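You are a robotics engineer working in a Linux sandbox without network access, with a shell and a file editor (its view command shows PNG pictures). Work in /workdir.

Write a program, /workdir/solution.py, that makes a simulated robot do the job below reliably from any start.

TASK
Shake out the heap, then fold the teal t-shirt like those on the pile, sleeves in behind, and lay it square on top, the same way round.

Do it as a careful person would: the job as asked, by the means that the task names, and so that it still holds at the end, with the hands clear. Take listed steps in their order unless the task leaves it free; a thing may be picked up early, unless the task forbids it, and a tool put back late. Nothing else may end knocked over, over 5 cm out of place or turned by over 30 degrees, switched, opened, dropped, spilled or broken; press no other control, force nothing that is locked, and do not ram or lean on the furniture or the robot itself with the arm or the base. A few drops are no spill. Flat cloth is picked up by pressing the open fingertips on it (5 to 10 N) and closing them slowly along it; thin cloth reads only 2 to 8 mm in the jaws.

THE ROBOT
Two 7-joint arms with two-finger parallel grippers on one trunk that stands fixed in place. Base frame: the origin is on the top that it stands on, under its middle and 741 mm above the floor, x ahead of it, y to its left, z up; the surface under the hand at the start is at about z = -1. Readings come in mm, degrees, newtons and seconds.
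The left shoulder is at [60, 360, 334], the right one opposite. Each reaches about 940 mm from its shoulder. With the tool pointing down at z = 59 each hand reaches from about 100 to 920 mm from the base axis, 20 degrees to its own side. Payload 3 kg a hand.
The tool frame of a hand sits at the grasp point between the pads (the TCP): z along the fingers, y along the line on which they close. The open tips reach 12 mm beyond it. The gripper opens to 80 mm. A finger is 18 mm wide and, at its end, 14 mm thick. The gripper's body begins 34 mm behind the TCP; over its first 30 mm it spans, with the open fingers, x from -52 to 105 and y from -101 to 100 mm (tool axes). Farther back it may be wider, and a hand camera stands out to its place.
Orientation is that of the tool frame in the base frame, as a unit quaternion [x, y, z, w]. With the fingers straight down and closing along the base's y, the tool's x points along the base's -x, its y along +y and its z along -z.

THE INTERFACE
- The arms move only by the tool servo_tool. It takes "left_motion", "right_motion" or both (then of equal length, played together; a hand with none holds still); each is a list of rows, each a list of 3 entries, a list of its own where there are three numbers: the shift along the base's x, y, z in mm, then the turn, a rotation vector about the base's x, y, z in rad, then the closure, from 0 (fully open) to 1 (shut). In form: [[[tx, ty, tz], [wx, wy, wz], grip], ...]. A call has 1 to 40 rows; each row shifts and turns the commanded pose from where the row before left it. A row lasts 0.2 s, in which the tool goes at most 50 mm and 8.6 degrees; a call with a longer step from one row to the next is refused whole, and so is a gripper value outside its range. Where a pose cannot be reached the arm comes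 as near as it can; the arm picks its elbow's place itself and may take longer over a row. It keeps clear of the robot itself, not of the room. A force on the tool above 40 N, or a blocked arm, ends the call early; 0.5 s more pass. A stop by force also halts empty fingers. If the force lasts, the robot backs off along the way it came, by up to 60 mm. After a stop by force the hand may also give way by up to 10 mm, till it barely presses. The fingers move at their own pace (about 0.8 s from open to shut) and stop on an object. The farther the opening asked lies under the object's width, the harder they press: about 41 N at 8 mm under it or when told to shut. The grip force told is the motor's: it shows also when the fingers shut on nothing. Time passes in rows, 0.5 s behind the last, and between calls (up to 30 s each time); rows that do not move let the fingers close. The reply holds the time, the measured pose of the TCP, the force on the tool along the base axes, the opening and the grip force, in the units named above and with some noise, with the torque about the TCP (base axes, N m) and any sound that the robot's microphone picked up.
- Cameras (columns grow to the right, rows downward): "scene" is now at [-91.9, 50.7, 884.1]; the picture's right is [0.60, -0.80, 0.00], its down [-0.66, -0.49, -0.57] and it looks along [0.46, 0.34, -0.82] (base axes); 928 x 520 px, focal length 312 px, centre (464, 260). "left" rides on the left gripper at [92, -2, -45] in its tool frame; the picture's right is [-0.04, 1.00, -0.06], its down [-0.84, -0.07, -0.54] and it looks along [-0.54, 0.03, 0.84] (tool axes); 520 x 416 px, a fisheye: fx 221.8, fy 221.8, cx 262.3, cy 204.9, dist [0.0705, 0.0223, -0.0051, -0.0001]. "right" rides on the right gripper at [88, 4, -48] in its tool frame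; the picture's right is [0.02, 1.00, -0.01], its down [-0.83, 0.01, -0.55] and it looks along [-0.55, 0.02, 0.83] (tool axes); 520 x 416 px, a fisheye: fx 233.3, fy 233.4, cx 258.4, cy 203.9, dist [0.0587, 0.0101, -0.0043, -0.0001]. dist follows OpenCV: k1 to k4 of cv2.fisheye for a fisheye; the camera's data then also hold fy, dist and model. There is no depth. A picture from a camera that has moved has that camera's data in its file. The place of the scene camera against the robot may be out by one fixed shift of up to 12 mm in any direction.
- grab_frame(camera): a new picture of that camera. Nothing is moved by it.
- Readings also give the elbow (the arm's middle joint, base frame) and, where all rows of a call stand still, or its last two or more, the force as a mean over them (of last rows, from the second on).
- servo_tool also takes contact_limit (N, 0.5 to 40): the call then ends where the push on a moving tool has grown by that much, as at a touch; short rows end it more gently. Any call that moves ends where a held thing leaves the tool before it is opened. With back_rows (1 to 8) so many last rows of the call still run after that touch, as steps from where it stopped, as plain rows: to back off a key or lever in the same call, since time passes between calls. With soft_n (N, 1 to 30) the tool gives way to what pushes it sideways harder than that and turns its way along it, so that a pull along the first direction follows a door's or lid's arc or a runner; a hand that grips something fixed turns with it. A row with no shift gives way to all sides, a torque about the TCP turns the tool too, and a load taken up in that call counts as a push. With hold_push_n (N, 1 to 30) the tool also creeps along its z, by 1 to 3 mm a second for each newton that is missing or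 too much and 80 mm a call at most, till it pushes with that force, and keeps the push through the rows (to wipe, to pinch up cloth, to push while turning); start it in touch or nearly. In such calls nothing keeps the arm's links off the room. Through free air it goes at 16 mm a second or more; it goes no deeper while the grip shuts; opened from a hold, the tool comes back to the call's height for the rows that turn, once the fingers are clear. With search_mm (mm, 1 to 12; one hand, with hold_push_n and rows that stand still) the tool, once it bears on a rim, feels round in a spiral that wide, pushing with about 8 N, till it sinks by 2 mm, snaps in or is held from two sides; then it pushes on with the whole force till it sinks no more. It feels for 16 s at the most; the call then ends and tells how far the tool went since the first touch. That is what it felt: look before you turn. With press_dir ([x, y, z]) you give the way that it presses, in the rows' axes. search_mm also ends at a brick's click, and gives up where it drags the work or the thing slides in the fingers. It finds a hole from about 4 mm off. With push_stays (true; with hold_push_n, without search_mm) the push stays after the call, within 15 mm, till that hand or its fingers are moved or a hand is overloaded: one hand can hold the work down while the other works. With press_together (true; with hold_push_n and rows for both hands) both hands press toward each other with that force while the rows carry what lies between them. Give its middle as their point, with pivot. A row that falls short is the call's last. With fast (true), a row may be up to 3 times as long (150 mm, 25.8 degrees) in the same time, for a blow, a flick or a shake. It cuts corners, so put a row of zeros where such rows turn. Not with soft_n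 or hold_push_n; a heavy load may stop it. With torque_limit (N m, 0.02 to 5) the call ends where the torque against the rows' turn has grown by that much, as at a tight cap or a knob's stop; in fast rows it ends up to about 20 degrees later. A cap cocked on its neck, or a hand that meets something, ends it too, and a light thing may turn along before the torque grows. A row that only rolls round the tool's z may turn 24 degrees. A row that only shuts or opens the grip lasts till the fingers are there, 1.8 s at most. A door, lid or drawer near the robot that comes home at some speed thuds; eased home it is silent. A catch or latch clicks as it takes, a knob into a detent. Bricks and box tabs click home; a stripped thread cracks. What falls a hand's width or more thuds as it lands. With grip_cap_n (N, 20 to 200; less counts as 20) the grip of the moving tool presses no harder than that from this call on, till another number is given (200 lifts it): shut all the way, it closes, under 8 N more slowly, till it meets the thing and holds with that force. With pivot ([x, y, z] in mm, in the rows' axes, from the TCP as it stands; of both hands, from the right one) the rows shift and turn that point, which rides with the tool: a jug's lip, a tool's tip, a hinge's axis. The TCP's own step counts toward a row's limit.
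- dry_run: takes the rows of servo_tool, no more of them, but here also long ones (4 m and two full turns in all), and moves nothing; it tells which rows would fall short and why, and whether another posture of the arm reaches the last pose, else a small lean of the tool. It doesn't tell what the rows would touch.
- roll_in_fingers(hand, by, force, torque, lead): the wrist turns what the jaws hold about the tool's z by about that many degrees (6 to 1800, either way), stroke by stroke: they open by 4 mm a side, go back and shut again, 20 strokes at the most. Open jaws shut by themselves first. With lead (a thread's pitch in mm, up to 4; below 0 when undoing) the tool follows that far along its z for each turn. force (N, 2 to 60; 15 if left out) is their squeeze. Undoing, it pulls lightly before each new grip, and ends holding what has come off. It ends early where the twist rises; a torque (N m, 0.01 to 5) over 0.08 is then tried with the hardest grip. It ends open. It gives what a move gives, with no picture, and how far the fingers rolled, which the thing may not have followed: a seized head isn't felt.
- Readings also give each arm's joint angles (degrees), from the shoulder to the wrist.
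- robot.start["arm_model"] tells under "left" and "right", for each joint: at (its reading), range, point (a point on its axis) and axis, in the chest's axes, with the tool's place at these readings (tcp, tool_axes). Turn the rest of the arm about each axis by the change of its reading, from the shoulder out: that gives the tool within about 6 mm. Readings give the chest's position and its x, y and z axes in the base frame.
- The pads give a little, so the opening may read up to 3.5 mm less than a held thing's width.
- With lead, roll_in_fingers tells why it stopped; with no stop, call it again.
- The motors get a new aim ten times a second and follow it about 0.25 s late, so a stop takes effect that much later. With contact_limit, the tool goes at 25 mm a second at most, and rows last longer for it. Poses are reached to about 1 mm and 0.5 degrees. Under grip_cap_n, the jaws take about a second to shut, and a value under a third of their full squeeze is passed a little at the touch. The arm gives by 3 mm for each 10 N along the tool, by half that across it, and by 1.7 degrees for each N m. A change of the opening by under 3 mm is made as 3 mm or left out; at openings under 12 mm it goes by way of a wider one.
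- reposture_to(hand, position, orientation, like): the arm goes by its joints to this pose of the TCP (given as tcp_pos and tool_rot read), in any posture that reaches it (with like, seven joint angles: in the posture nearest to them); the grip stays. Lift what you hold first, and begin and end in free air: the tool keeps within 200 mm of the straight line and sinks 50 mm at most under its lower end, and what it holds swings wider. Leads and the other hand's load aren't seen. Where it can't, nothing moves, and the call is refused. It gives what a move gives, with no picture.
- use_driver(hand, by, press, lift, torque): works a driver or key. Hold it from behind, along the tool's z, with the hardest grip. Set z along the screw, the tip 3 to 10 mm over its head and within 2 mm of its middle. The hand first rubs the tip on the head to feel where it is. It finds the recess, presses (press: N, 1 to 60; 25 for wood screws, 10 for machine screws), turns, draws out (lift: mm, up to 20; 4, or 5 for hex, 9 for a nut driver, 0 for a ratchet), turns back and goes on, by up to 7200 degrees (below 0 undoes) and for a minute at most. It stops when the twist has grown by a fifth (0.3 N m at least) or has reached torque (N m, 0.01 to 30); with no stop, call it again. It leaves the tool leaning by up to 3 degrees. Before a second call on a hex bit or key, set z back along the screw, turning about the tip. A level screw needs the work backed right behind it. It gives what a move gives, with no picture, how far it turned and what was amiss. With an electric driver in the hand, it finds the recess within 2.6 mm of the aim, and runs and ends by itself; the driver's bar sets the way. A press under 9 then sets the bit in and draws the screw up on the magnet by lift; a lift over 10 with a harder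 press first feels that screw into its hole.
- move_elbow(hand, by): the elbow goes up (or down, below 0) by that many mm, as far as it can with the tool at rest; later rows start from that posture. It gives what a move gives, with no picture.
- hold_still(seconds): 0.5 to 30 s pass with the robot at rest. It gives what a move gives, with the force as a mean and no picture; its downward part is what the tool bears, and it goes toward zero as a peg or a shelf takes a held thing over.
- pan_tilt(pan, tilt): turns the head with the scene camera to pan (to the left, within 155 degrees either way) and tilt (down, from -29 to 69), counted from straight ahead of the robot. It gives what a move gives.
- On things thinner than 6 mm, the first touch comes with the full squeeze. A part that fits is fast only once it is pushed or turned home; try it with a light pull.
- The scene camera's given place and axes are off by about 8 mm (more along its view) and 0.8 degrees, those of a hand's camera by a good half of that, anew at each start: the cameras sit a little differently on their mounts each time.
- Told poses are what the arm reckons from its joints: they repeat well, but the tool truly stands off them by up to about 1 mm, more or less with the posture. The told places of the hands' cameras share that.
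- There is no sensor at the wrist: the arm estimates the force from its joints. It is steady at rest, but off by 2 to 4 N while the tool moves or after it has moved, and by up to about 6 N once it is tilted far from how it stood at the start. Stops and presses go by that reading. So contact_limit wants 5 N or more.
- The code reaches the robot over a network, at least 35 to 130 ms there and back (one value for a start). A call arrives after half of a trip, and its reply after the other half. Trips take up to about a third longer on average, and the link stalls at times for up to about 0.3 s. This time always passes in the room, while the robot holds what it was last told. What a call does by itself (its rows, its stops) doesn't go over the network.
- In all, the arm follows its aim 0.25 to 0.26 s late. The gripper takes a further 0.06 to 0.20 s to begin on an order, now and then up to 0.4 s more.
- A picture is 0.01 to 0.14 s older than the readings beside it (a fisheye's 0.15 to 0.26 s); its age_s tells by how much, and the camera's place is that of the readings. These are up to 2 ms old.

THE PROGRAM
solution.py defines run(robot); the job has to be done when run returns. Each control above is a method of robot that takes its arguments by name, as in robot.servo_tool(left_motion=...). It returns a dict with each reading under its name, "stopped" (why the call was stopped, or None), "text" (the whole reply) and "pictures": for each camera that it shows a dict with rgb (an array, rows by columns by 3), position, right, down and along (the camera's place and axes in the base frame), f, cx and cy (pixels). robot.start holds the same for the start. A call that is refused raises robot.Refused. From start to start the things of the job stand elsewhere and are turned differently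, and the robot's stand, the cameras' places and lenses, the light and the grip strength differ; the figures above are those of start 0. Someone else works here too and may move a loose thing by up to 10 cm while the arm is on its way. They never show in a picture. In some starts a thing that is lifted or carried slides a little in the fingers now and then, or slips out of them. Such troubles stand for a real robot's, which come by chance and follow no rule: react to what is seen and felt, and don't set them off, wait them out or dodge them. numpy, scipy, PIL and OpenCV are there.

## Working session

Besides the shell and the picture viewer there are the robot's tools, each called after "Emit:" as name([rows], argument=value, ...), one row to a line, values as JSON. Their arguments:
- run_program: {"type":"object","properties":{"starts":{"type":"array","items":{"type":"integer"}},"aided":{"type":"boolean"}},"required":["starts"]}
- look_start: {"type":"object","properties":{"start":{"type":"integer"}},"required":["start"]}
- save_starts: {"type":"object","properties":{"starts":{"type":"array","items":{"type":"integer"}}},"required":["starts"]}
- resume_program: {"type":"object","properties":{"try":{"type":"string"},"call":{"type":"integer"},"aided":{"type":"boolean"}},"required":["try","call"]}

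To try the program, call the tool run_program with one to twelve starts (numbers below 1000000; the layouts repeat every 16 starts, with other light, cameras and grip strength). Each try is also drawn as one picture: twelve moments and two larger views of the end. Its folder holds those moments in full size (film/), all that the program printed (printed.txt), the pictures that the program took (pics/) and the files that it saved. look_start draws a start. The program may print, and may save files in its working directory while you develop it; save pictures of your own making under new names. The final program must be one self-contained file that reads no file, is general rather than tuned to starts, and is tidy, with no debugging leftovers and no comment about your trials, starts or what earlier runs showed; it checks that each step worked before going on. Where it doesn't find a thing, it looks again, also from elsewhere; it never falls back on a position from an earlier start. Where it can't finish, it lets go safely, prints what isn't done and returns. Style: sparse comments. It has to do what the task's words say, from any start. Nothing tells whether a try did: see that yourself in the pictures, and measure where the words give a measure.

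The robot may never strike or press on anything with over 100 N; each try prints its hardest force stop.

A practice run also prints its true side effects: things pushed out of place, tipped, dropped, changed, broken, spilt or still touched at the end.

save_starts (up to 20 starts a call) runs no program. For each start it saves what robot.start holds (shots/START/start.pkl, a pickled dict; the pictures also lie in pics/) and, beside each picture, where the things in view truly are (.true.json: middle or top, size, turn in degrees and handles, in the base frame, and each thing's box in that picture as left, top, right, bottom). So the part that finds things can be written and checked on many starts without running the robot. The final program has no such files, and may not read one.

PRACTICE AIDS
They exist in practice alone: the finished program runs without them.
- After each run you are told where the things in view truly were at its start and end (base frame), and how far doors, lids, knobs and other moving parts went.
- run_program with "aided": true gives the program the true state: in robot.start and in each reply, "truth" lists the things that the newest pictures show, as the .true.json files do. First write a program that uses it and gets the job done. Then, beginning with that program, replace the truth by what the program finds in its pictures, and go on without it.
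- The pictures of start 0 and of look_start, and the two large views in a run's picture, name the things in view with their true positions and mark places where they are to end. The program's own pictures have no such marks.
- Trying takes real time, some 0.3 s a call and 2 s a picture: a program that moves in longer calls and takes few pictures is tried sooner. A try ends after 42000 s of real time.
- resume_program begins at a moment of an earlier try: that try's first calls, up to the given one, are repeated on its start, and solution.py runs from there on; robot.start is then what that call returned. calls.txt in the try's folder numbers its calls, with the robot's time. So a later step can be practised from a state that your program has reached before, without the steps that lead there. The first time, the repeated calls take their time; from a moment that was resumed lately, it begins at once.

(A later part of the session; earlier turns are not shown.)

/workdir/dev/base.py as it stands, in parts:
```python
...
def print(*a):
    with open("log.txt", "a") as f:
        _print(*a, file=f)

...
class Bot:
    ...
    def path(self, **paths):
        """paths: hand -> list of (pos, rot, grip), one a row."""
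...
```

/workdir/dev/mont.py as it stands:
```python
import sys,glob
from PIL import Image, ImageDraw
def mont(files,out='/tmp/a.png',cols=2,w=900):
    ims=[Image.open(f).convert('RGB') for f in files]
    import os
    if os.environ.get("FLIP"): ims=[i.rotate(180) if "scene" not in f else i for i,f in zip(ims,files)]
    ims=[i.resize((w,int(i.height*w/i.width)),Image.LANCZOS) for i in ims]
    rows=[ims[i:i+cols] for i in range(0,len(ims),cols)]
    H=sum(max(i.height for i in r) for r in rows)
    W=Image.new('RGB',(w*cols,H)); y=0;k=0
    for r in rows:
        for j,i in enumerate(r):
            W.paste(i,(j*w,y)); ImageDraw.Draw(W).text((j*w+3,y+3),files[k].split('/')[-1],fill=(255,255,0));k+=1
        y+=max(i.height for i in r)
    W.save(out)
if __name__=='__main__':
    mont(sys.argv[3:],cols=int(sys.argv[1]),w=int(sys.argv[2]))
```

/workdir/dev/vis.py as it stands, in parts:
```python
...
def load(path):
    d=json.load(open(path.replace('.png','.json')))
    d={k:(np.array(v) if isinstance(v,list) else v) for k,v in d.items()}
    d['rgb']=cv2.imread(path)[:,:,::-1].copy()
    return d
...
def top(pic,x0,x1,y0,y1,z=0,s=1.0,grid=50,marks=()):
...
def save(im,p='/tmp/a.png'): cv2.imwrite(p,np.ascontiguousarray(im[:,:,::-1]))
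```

View /tmp/a.png

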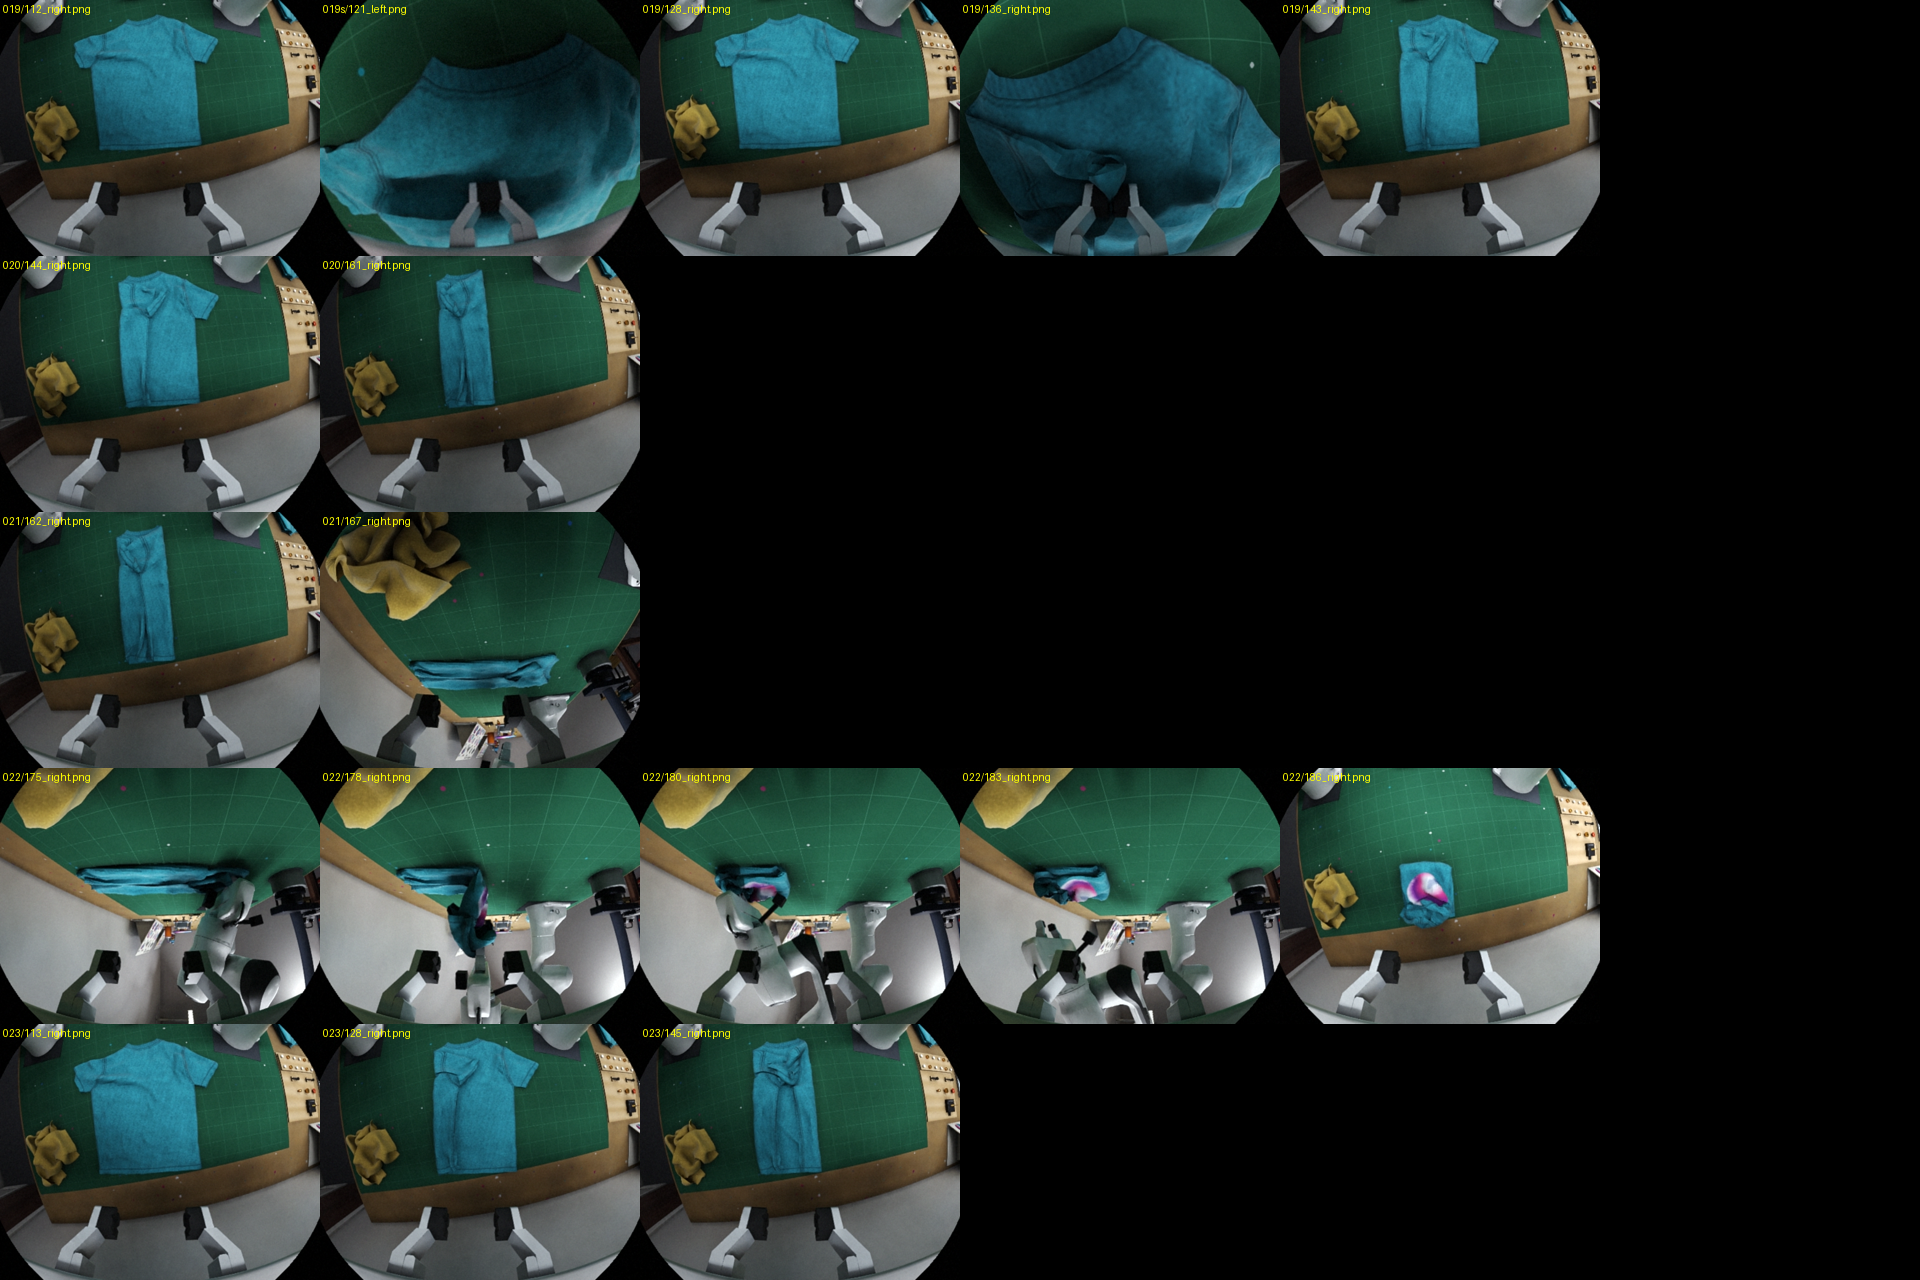

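View /tmp/b.png

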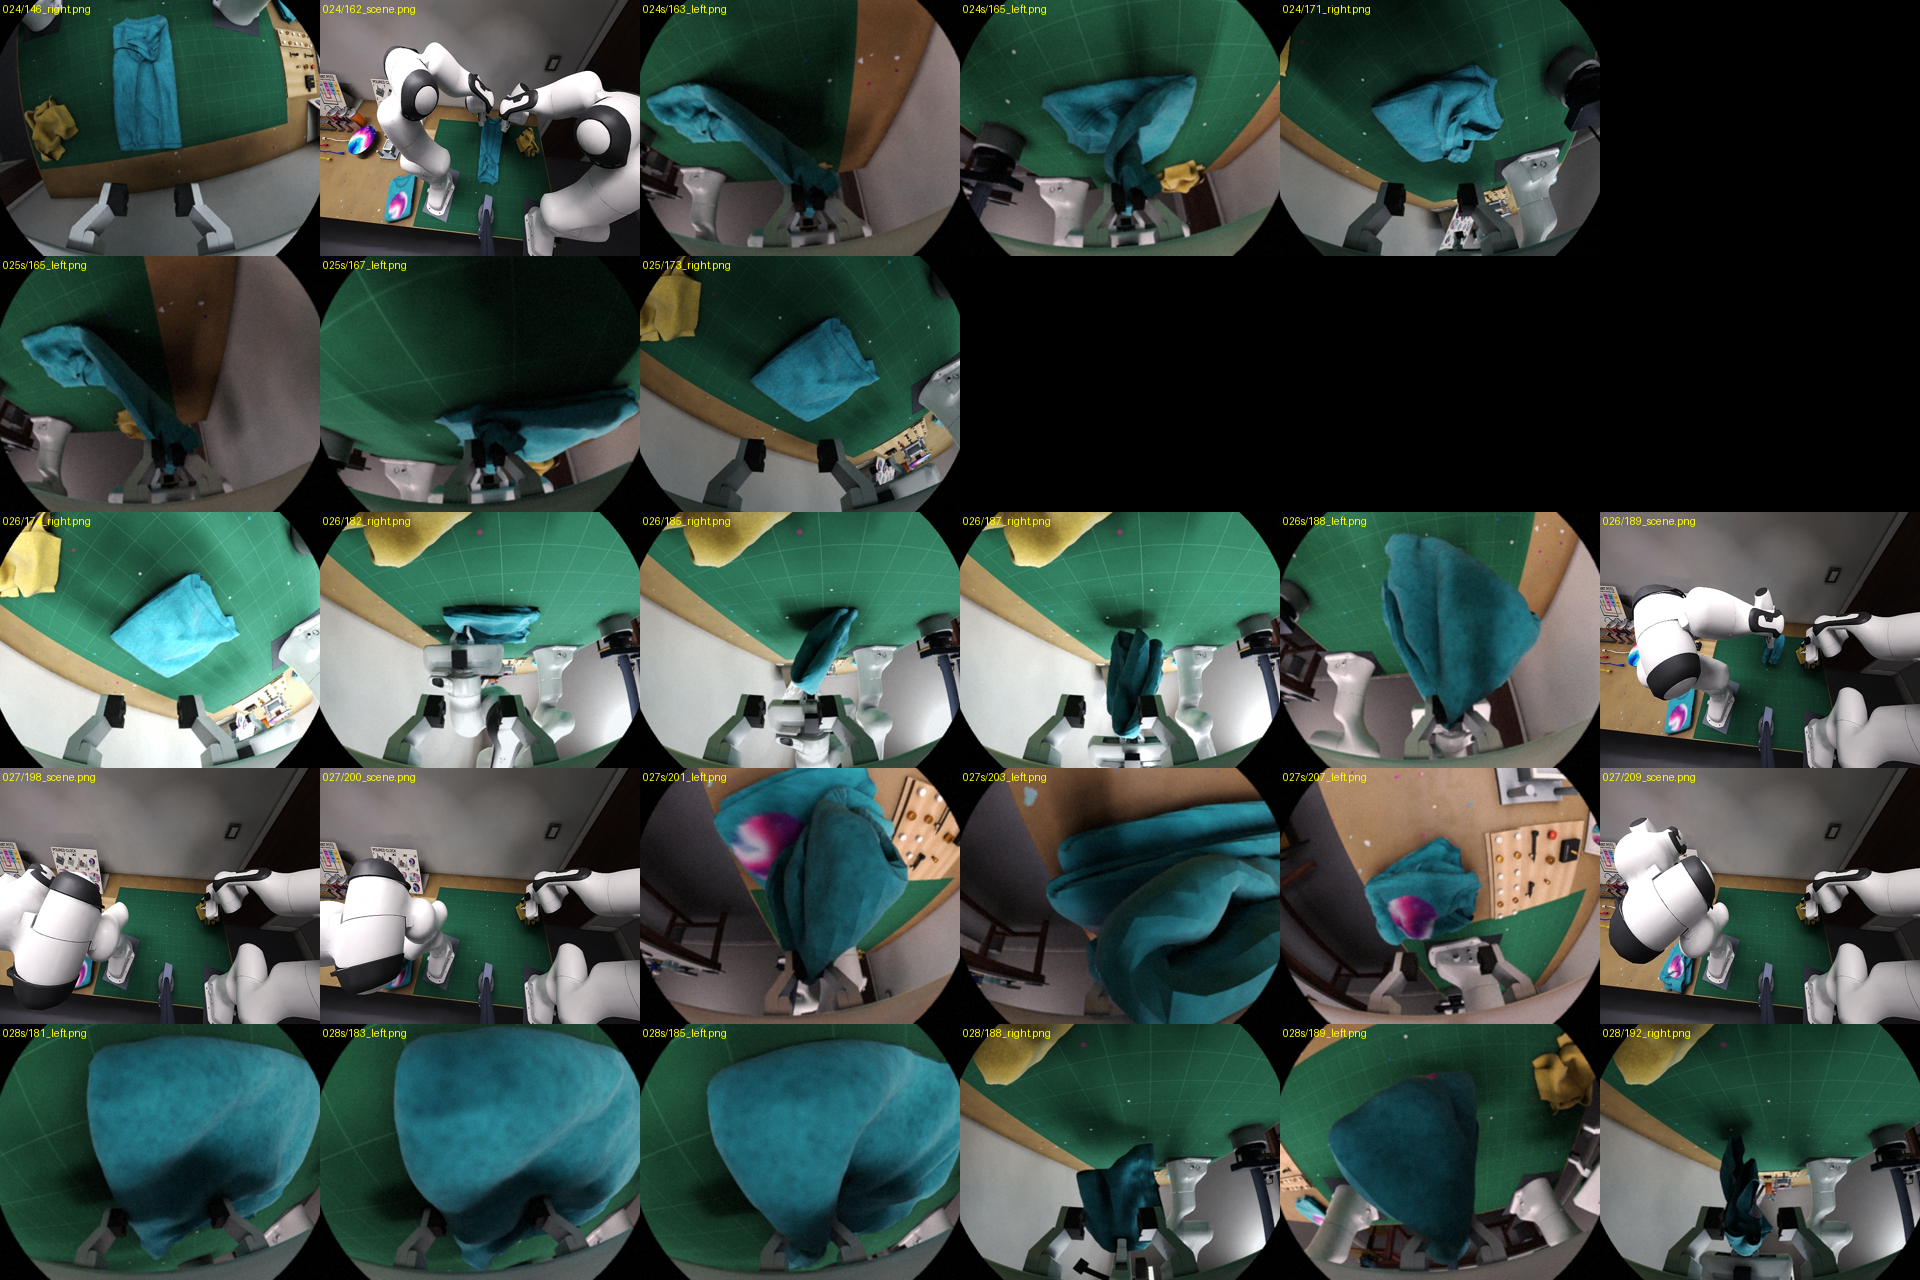

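```bash
cd /workdir && for e in 3 4 5 11 12 13; do echo "#### e$e"; cat dev/e$e.py; done | cut -c1-220; cat dev/s1.py | head -30; ls runs/008_start4/pics runs/003_start0/pics | grep png | tr '\n' ' '; python3 -c "
import pickle
s=pickle.load(open('shots/0/start.pkl','rb'))
for h in ('left','right'): print(s['arm_model'][h]['range'], s['arm_model'][h]['axis'])
"
```

```text
#### e3

def run(robot):
    import time, os
    b = Bot(robot)
    t0 = time.time()
    b.move(left=([350, 620, 300], tool(0), .4), right=([420, 250, 650], tool(0)))
    b.truth()
    b.move(right=([420, 250, 560], tool(0)))
    b.move(right=([420, -100, 150], tool(0)))
    t = b.truth()
    p = t["own_corners"][3]
    b.move(left=([p[0], p[1], 250], tool(0)))
    b.truth("left")
    b.pinch("left", p, 0, tool(0))
    print(time.time() - t0)
    b.move(left=([400, 330, 520], tool(0)), right=([400, -100, 520], tool(0)))
    b.say("spread")
    b.truth()
    for k in range(4):
        b.move(left=([400, 340 + 10 * k, 520], tool(0)), right=([400, -110 - 10 * k, 520], tool(0)))
        b.say("spread")
        b.truth()
    print(time.time() - t0)
#### e4

def run(robot):
    import time, os
    b = Bot(robot)
    t0 = time.time()
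    b.move(left=([250, 330, 400],), right=([250, -100, 400],))
    b.say("back")
    b.move(left=([250, 330, 330],), right=([250, -100, 330],))
    b.move(left=([560, 330, 40],), right=([560, -100, 40],))
    b.say("laid")
    b.move(left=(None, None, 0.4))
    b.move(left=([480, 300, 300], tool(0, 20, 180)))
    t = b.truth()
    t = b.truth("left")
    print(time.time() - t0)
#### e5

def run(robot):
    import time, os
    b = Bot(robot)
    t0 = time.time()
    b.move(left=([380, 150, 200], tool(0)))
    b.pinch("left", [305, 222], 0, tool(0, 20, 180), width=40)
    b.move(left=([400, 260, 300], tool(0)), right=([450, -80, 300],))
    b.move(left=([420, 370, 520], tool(0)), right=([420, -70, 520],))
    b.say("spread")
    b.truth()
    b.move(left=([420, 420, 520], tool(0)), right=([420, -120, 520],), step=5, contact_limit=5)
    b.say("spread")
    b.truth()
    sh = [[[0, 0, 70], [0, 0, 0], 1], [[0, 0, 0], [0, 0, 0], 1], [[0, 0, -70], [0, 0, 0], 1], [[0, 0, 0], [0, 0, 0], 1]] * 2
    b.play({"left": sh, "right": sh}, fast=True)
    b.say("shaken")
    b.truth()
    b.truth("left")
    yl, yr = b.pos("left")[1] - 5, b.pos("right")[1] + 5
    b.move(left=([260, yl, 470],), right=([260, yr, 470],))
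    b.say("back")
    b.move(left=([260, yl, 390],), right=([260, yr, 390],))
    b.say("back")
    b.move(left=([570, yl, 40],), right=([570, yr, 40],))
    b.say("laid")
    b.move(left=(None, None, 0.4), right=(None, None, 0.4))
    b.move(left=([480, 300, 350], tool(0, 20, 180)), right=([480, -50, 350], tool(0, 20, 180)))
    t = b.truth()
    t = b.truth("left")
    t = b.truth("right")
    print(time.time() - t0)
#### e11

def run(robot):
    b = Bot(robot)
    b.move(**both(580, 80, 400))
    b.move(**both(610, 85, 330))
    if VAR == 0:
        b.move(**both(600, 85, 170, lean=5), step=45)
        pathb(b, [(580, 80, 130, 243, 8, 10), (440, 60, 115, 243, 8, 18), (300, 40, 95, 243, 8, 25), (295, 40, 22, 243, 8, 25)], fast=True)
    else:
        b.move(**both(450, 62, 110, lean=10), step=45)
        b.move(**both(290, 40, 95, lean=25), step=35)
        b.truth("right")
        pathb(b, [(295, 40, 75, 243, 8, 25), (315, 43, 55, 243, 8, 25), (345, 47, 35, 243, 8, 25), (375, 51, 22, 243, 8, 25)])
        b.truth("right")
        b.move(**both(285, 39, 22, lean=25), step=20)
    b.say("laid")
    b.truth("right")
    release(b, HANDS)
    view(b)
#### e12

def run(robot):
    b = Bot(robot)
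    b.last = robot.reposture_to(hand="left", position=[380, 300, 250], orientation=tool(0, 15, 180).as_quat().tolist(), like=[10, -20, 0, 145, 0, 60, 0])
    b.move(right=([330, -80, 200], tool(4, 20, 184)))
    b.pinch2({"left": ([238, 152], tool(4, 25, 184)), "right": ([254, -76], tool(4, 25, 184))}, 1, width=42, n=6)
    b.move(left=([200, 149, 45], tool(4, 30, 184)), right=([216, -79, 45], tool(4, 30, 184)), step=25)
    b.move(left=([160, 146, 20], tool(4, 33, 184)), right=([176, -82, 20], tool(4, 33, 184)), step=25)
    b.move(left=([160, 146, 16.5],), right=([176, -82, 16.5],), step=25)
    b.say("pulled")
    release(b, HANDS, w=46)
    b.move(left=([330, 230, 200],), right=([330, -82, 200],))
    t = view(b)
#### e13

def press_pinch(b, goals, z0=0, width=44, n=6, above=70, depth=13.0):
    """goals: hand -> (xy, rot, extra height)"""
    g0 = 1 - width / 80
    b.move(**{h: ([*g[0], z0 + above], g[1], g0) for h, g in goals.items()})
    b.move(**{h: ([*g[0], z0 + 24 + g[2]], g[1], g0) for h, g in goals.items()}, step=30)
    b.say("near")
    b.move(**{h: ([*g[0], z0 + depth + g[2]], g[1], g0) for h, g in goals.items()}, step=6)
    b.say("low")
    rows = [[[0, 0, 0], [0, 0, 0], float(g)] for g in np.linspace(g0, 1, n + 1)[1:]]
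    b.play({h: rows for h in goals})
    b.say("pinch")


def run(robot):
    import time
    t0 = time.time()
    b = Bot(robot)
    b.move(right=([330, -150, 200], tool(40, 15, 220)))
    b.pinch("right", [288, -165], 0, tool(40, 15, 220), n=6)
    b.move(right=([255, -172, 45], tool(45, 20, 225)), step=25)
    b.move(right=([228, -176, 22], tool(50, 25, 230)), step=25)
    b.move(right=([228, -176, 17],), step=25)
    release(b, ["right"], w=46)
    b.move(right=([330, -100, 250],))
    view(b)
    print(time.time() - t0)

def run(robot):
    import time, os
    b = Bot(robot)
    t0 = time.time()
    c = [t for t in robot.start["truth"] if t["name"] == "teal t-shirt"][0]["centre"]
    def snap(cam):
        rep = robot.grab_frame(camera=cam)
        b.n += 1
        pickle.dump({"pic": rep["pictures"][cam], "truth": rep.get("truth")}, open(f"snap_{b.n:02d}_{cam}.pkl", "wb"))
        return rep.get("truth")
    a = np.degrees(np.arctan2(c[1] - 360, c[0] - 60))
    d = np.array([np.cos(np.radians(a)), np.sin(np.radians(a))])
    b.move(left=([c[0] + 55 * d[0], c[1] + 55 * d[1], 230], tool(a, 28, a + 180)), right=([430, 20, 350], tool(0, 25, 180)))
    snap("left"); snap("right")
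    b.move(left=([300, 600, 320], tool(45)), right=([400, -450, 330], tool(0)))
    b.move(left=([40, 690, 260], tool(90, 28, 270)))
    b.say("pile")
    T = snap("left")
    b.move(left=([230, 680, 330], tool(60)))
    robot.pan_tilt(pan=10, tilt=60)
    b.say("park")
    T2 = snap("scene")
    for t in T:
        if "folded" in t["name"]: print(t["centre"], t["corners"], t["top_z"])
    print([t["centre"] for t in T2 if "towel" in t["name"]], round(time.time() - t0), time.ctime())
000_left.png 000_right.png 000_scene.png 002_left.png 004_left.png 008_left.png 010_left.png 014_scene.png 000_left.png 000_right.png 000_scene.png 002_left.png 003_right.png 007_left.png 011_scene.png [[-164.0, 164.0], [-99.0, 99.0], [-164.0, 164.0], [6.0, 174.0], [-164.0, 164.0], [-33.0, 179.0], [-209.0, 119.0]] [[0.0, 0.0, -1.0], [-0.3704, 0.9289, 0.0], [0.3868, 0.1542, -0.9092], [-0.3709, 0.9287, -0.0003], [-0.8052, -0.3215, 0.4983], [-0.3705, 0.9288, 0.0006], [0.0003, -0.0005, 1.0]]
[[-164.0, 164.0], [-99.0, 99.0], [-164.0, 164.0], [6.0, 174.0], [-164.0, 164.0], [-33.0, 179.0], [-209.0, 119.0]] [[0.0, 0.0, 1.0], [-0.6389, 0.7693, 0.0], [0.2511, 0.2085, 0.9452], [-0.6858, 0.7275, 0.0217], [0.6255, 0.6043, -0.4936], [-0.6951, 0.7189, -0.0005], [0.0007, -0.0001, -1.0]]
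```

```bash
cd /workdir && cat dev/e1.py dev/e2.py | cut -c1-200; python3 - <<'E'
import sys,glob,json,pickle; sys.path.insert(0,'dev')
from vis import *
ims=[]
for r in ['003_start0','008_start4','008_start9','008_start11','008_start15']:
    d=pickle.load(open(sorted(glob.glob(f'runs/{r}/*_left.pkl'))[0],'rb'))
    t=[x for x in d['truth'] if x['name']=='teal t-shirt'][0]
    c=t['centre']
    ims.append(top(d['pic'],c[0]-200,c[0]+200,c[1]-200,c[1]+200,z=3,s=.7,marks=t['own_corners']+[t['neck']]))
    print(r,d['pic']['position'],t['own_corners'])
ims.append(ims[0]*0)
save(np.vstack([np.hstack(ims[:3]),np.hstack(ims[3:])]))
E
python3 dev/mont.py 4 480 $(for i in $(seq 0 15); do echo shots/$i/pics/000_scene.png; done); cp /tmp/a.png /tmp/b.png; python3 - <<'E'
import sys,glob,json,pickle; sys.path.insert(0,'/workdir/dev')
from vis import *
ims=[]
for r in ['003_start0','008_start4','008_start9','008_start11','008_start15']:
    d=pickle.load(open(sorted(glob.glob(f'/workdir/runs/{r}/*_left.pkl'))[0],'rb'))
    t=[x for x in d['truth'] if x['name']=='teal t-shirt'][0]
    c=t['centre']
    ims.append(top(d['pic'],c[0]-200,c[0]+200,c[1]-200,c[1]+200,z=3,s=.7,marks=t['own_corners']+[t['neck']]))
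ims.append(ims[0]*0)
save(np.vstack([np.hstack(ims[:3]),np.hstack(ims[3:])]))
E
```

```text
def run(robot):
    import time, os
    print(os.getcwd(), [m for m in dir(robot) if not m.startswith('_')])
    b = Bot(robot)
    t0 = time.time()
    rep = b.move(left=([400, 460, 250], tool(0, 20, 180)), right=([400, -300, 300], tool()))
    print(rep["text"], rep.keys(), list(rep["pictures"]), time.time() - t0)
    b.snap("left")
    b.move(left=([400, 460, 170], tool(0, 20, 180)))
    b.snap("left")
    b.move(left=([300, 620, 300], tool(45)))
    b.move(left=([-40, 700, 220], tool(90, 30, 270)))
    b.say("pile")
    b.snap("left")
    b.move(left=([-40, 650, 150], tool(90, 30, 270)))
    b.say("pile")
    b.snap("left")
    b.move(left=([-40, 700, 300], tool(90, 0, 270)))
    rep = robot.pan_tilt(pan=0, tilt=62)
    print(rep["text"], list(rep["pictures"]))
    b.snap("scene")
    print(time.time() - t0)

def run(robot):
    import time, os
    b = Bot(robot)
    t0 = time.time()
    robot.pan_tilt(pan=15, tilt=55)
    b.move(left=([290, 530, 200], tool(0), .5))
    b.pinch("left", [290, 525], 0, tool(0, 10, 0), above=130)
    b.snap("left")
    print(time.time() - t0)
    b.move(right=([455, 300, 200], tool(62, 20, 62), .5))
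    b.pinch("right", [447, 385], 0, tool(62, 20, 62), above=130)
    print(b.last["text"])
    b.snap("right")
    b.snap("scene")
    print(time.time() - t0)
    b.move(left=([320, 500, 200],), right=([440, 300, 200],), step=30)
    b.say("lift")
    b.snap("scene")
    b.move(left=([400, 400, 450], tool(0)), right=([400, 0, 450], tool(0)), step=30)
    b.say("spread")
    b.snap("scene")
    b.snap("left")
    b.snap("right")
    print(time.time() - t0)
003_start0 [329.4 458.  323.5] [[289.0, 437.0, 0.0], [357.0, 462.0, 0.0], [436.0, 376.0, 0.0], [294.0, 522.0, 0.0]]
008_start4 [387.9 271.6 309.3] [[312.0, 253.0, -6.0], [381.0, 276.0, -6.0], [456.0, 186.0, -6.0], [320.0, 338.0, -6.0]]
008_start9 [451.1 233.6 307.6] [[370.0, 250.0, 1.0], [442.0, 237.0, 1.0], [465.0, 123.0, 1.0], [417.0, 321.0, 1.0]]
008_start11 [339.2 472.4 317. ] [[262.0, 454.0, -7.0], [330.0, 479.0, -7.0], [409.0, 393.0, -8.0], [267.0, 539.0, -8.0]]
008_start15 [415.6 238.8 317.2] [[339.0, 243.0, -1.0], [412.0, 239.0, -1.0], [451.0, 129.0, -1.0], [376.0, 319.0, -1.0]]
```

View /tmp/a.png

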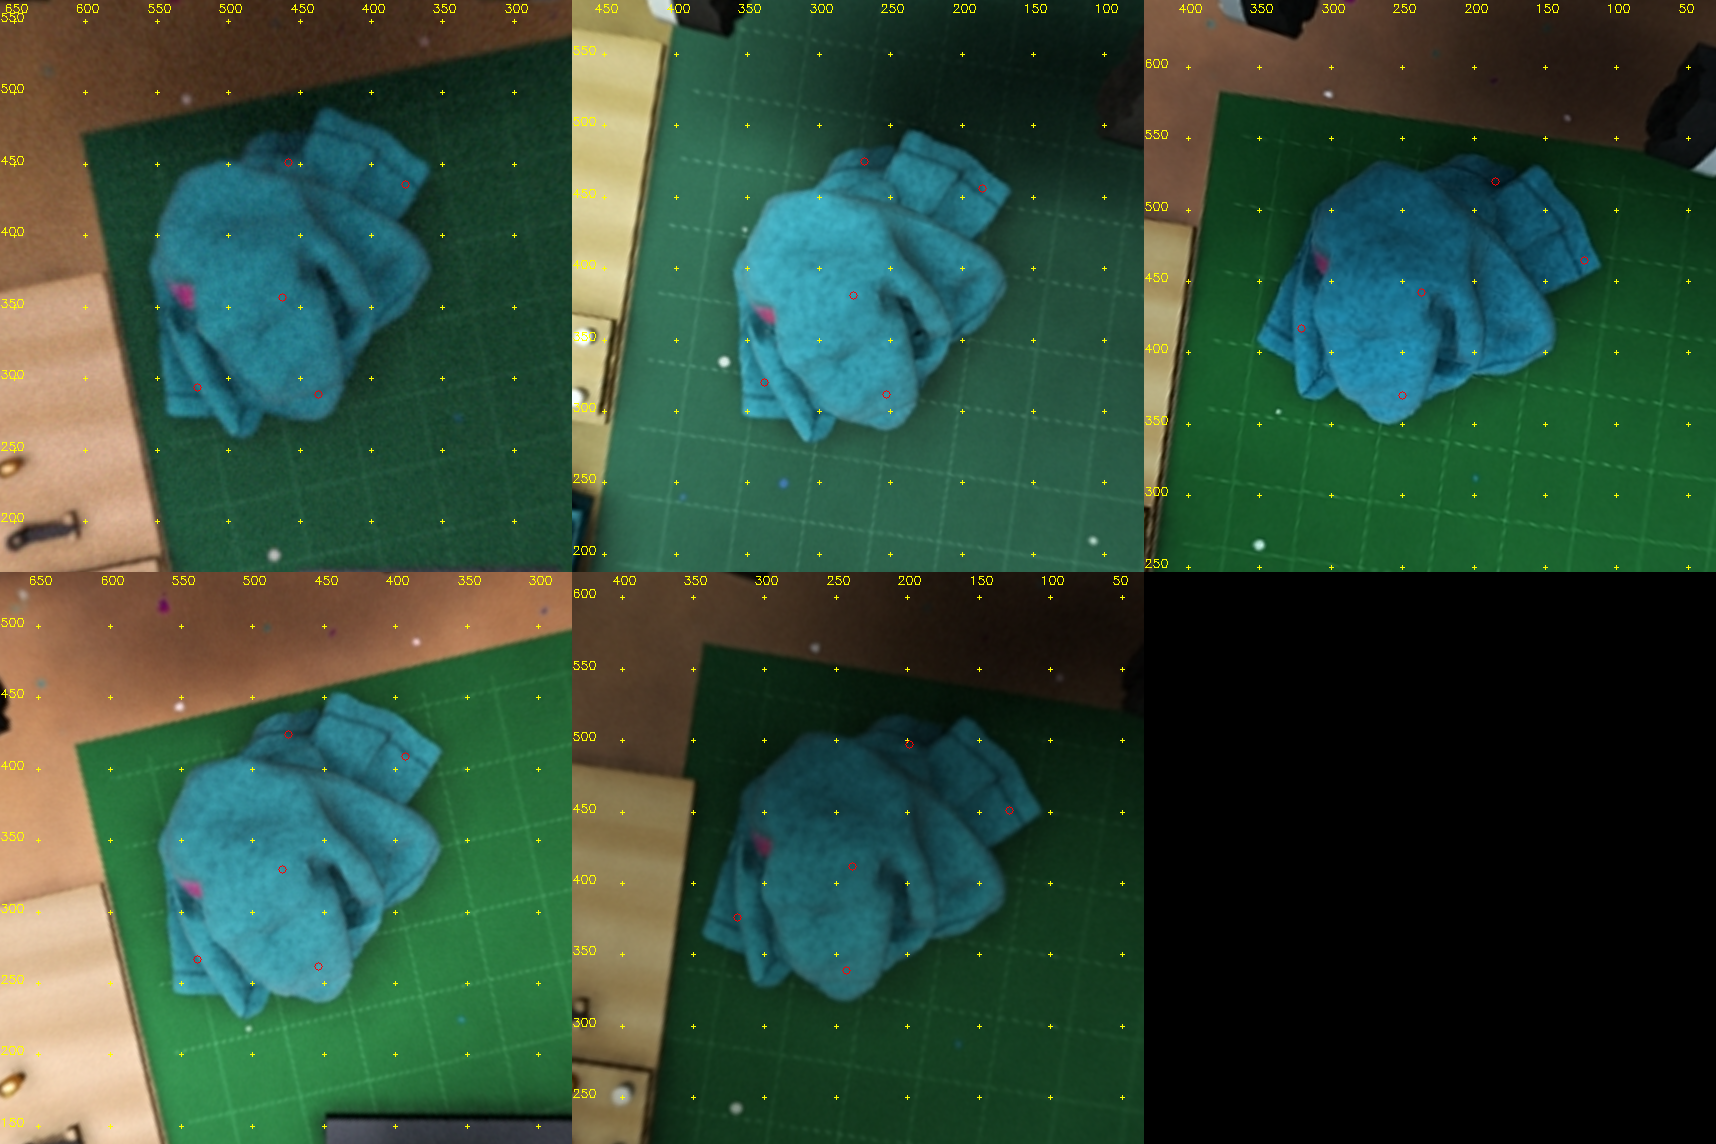

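View /tmp/b.png

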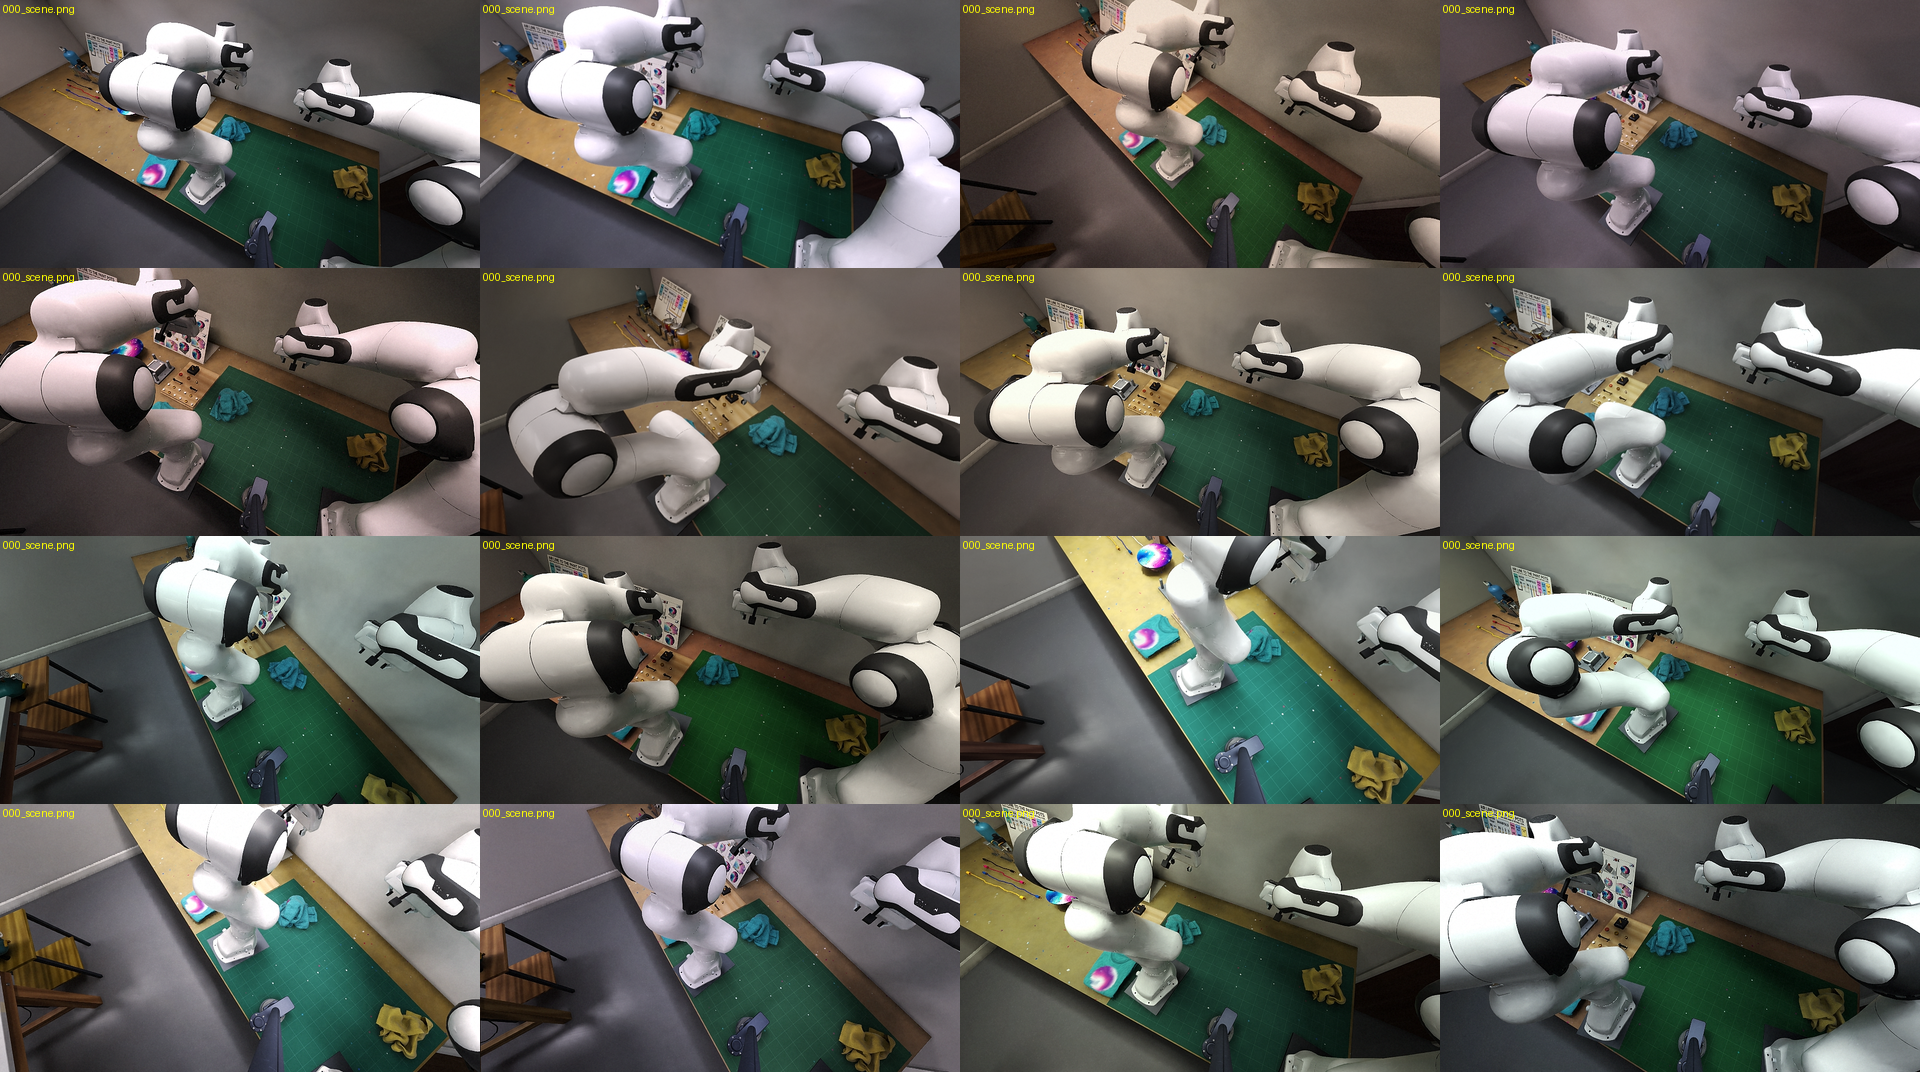

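```bash
cd /workdir && python3 - <<'E'
import sys,glob,json,pickle; sys.path.insert(0,'dev')
from vis import *
ims=[]
for i in range(16):
    s=pickle.load(open(f'shots/{i}/start.pkl','rb'))
    im=top(s['pictures']['scene'],-200,900,-500,800,z=-3,s=2.7,grid=0)
    P=lambda x,y:(int((800-y)/2.7),int((900-x)/2.7))
    for x in range(0,900,100):
        for y in range(-400,800,100): cv2.circle(im,P(x,y),2 if x==600 or y==0 else 1,(255,255,0),-1)
    cv2.putText(im,str(i),(5,20),0,.7,(255,0,0),2)
    ims.append(im)
    T={t['name']:t for t in json.load(open(f'shots/{i}/pics/000_scene.true.json'))}
    print(i,{k[:6]:(v['centre'][:2],v.get('yaw')) for k,v in T.items() if any(w in k for w in ('shirt','towel','board'))})
save(np.vstack([np.hstack(ims[i:i+4]) for i in range(0,16,4)]))
E
```

```text
Traceback (most recent call last):
  File "<stdin>", line 12, in <module>
TypeError: string indices must be integers, not 'str'
```

View /tmp/a.png

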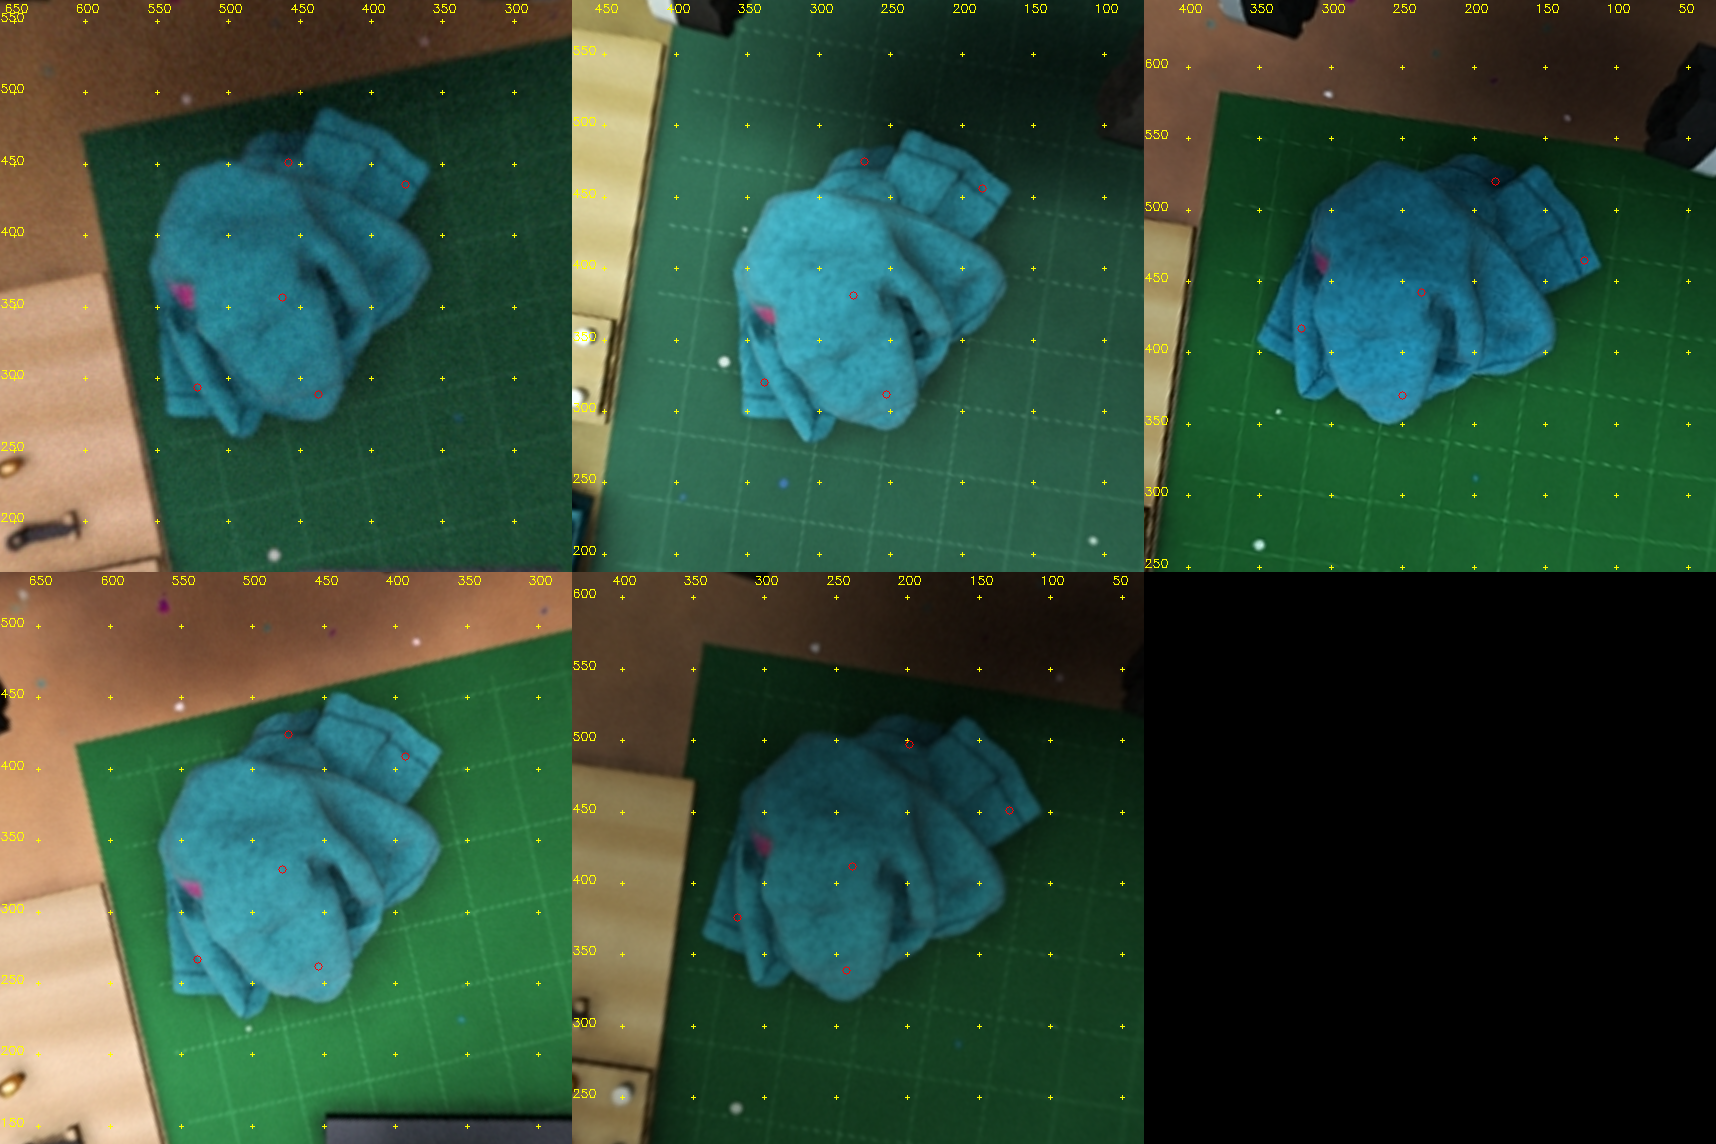

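```bash
cd /workdir && python3 - <<'E' && echo ok
import sys,glob,json,pickle; sys.path.insert(0,'dev')
from vis import *
ims=[]
for i in range(16):
    s=pickle.load(open(f'shots/{i}/start.pkl','rb'))
    im=top(s['pictures']['scene'],-200,900,-500,800,z=-3,s=2.9,grid=0)
    P=lambda x,y:(int((800-y)/2.9),int((900-x)/2.9))
    for x in range(0,900,100):
        for y in range(-400,800,100): cv2.circle(im,P(x,y),2 if x==600 or y==0 else 1,(255,255,0),-1)
    cv2.putText(im,str(i),(5,20),0,.7,(255,0,0),2)
    ims.append(im)
    d=json.load(open(f'shots/{i}/pics/000_scene.true.json'))
    T={t['name']:t for t in d['things']}
    print(i,{k[:6]:(v['centre'][:2],v.get('yaw')) for k,v in T.items() if any(w in k for w in ('shirt','towel','board'))})
save(np.vstack([np.hstack(ims[i:i+4]) for i in range(0,16,4)]))
E
```

```text
0 {'teal t': ([365.0, 460.0], None), 'clock ': ([214.0, 671.0], -79.0), 'yellow': ([488.0, -278.0], None)}
1 {'teal t': ([388.0, 414.0], None)}
2 {'teal t': ([291.0, 349.0], None), 'clock ': ([268.0, 662.0], -90.0)}
3 {'teal t': ([516.0, 381.0], None), 'clock ': ([421.0, 684.0], -88.0)}
4 {'teal t': ([388.0, 273.0], None), 'clock ': ([445.0, 550.0], -98.0)}
5 {'teal t': ([483.0, 270.0], None), 'clock ': ([434.0, 540.0], -97.0), 'folded': ([145.0, 555.0], None)}
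6 {'teal t': ([467.0, 244.0], None), 'clock ': ([400.0, 546.0], -94.0)}
7 {'teal t': ([375.0, 449.0], None), 'clock ': ([277.0, 744.0], -84.0)}
8 {'teal t': ([411.0, 272.0], None), 'clock ': ([349.0, 584.0], -99.0)}
9 {'teal t': ([447.0, 231.0], None), 'clock ': ([368.0, 526.0], -98.0)}
10 {'teal t': ([331.0, 378.0], None), 'clock ': ([190.0, 655.0], -81.0)}
11 {'teal t': ([338.0, 477.0], None), 'clock ': ([158.0, 689.0], -77.0), 'yellow': ([474.0, -248.0], None)}
12 {'teal t': ([369.0, 353.0], None), 'clock ': ([271.0, 655.0], -86.0)}
13 {'teal t': ([387.0, 326.0], None), 'clock ': ([349.0, 642.0], -97.0)}
14 {'teal t': ([290.0, 431.0], None), 'yellow': ([434.0, -309.0], None), 'clock ': ([213.0, 654.0], -82.0)}
15 {'teal t': ([418.0, 235.0], None), 'clock ': ([347.0, 482.0], -98.0)}
ok
```

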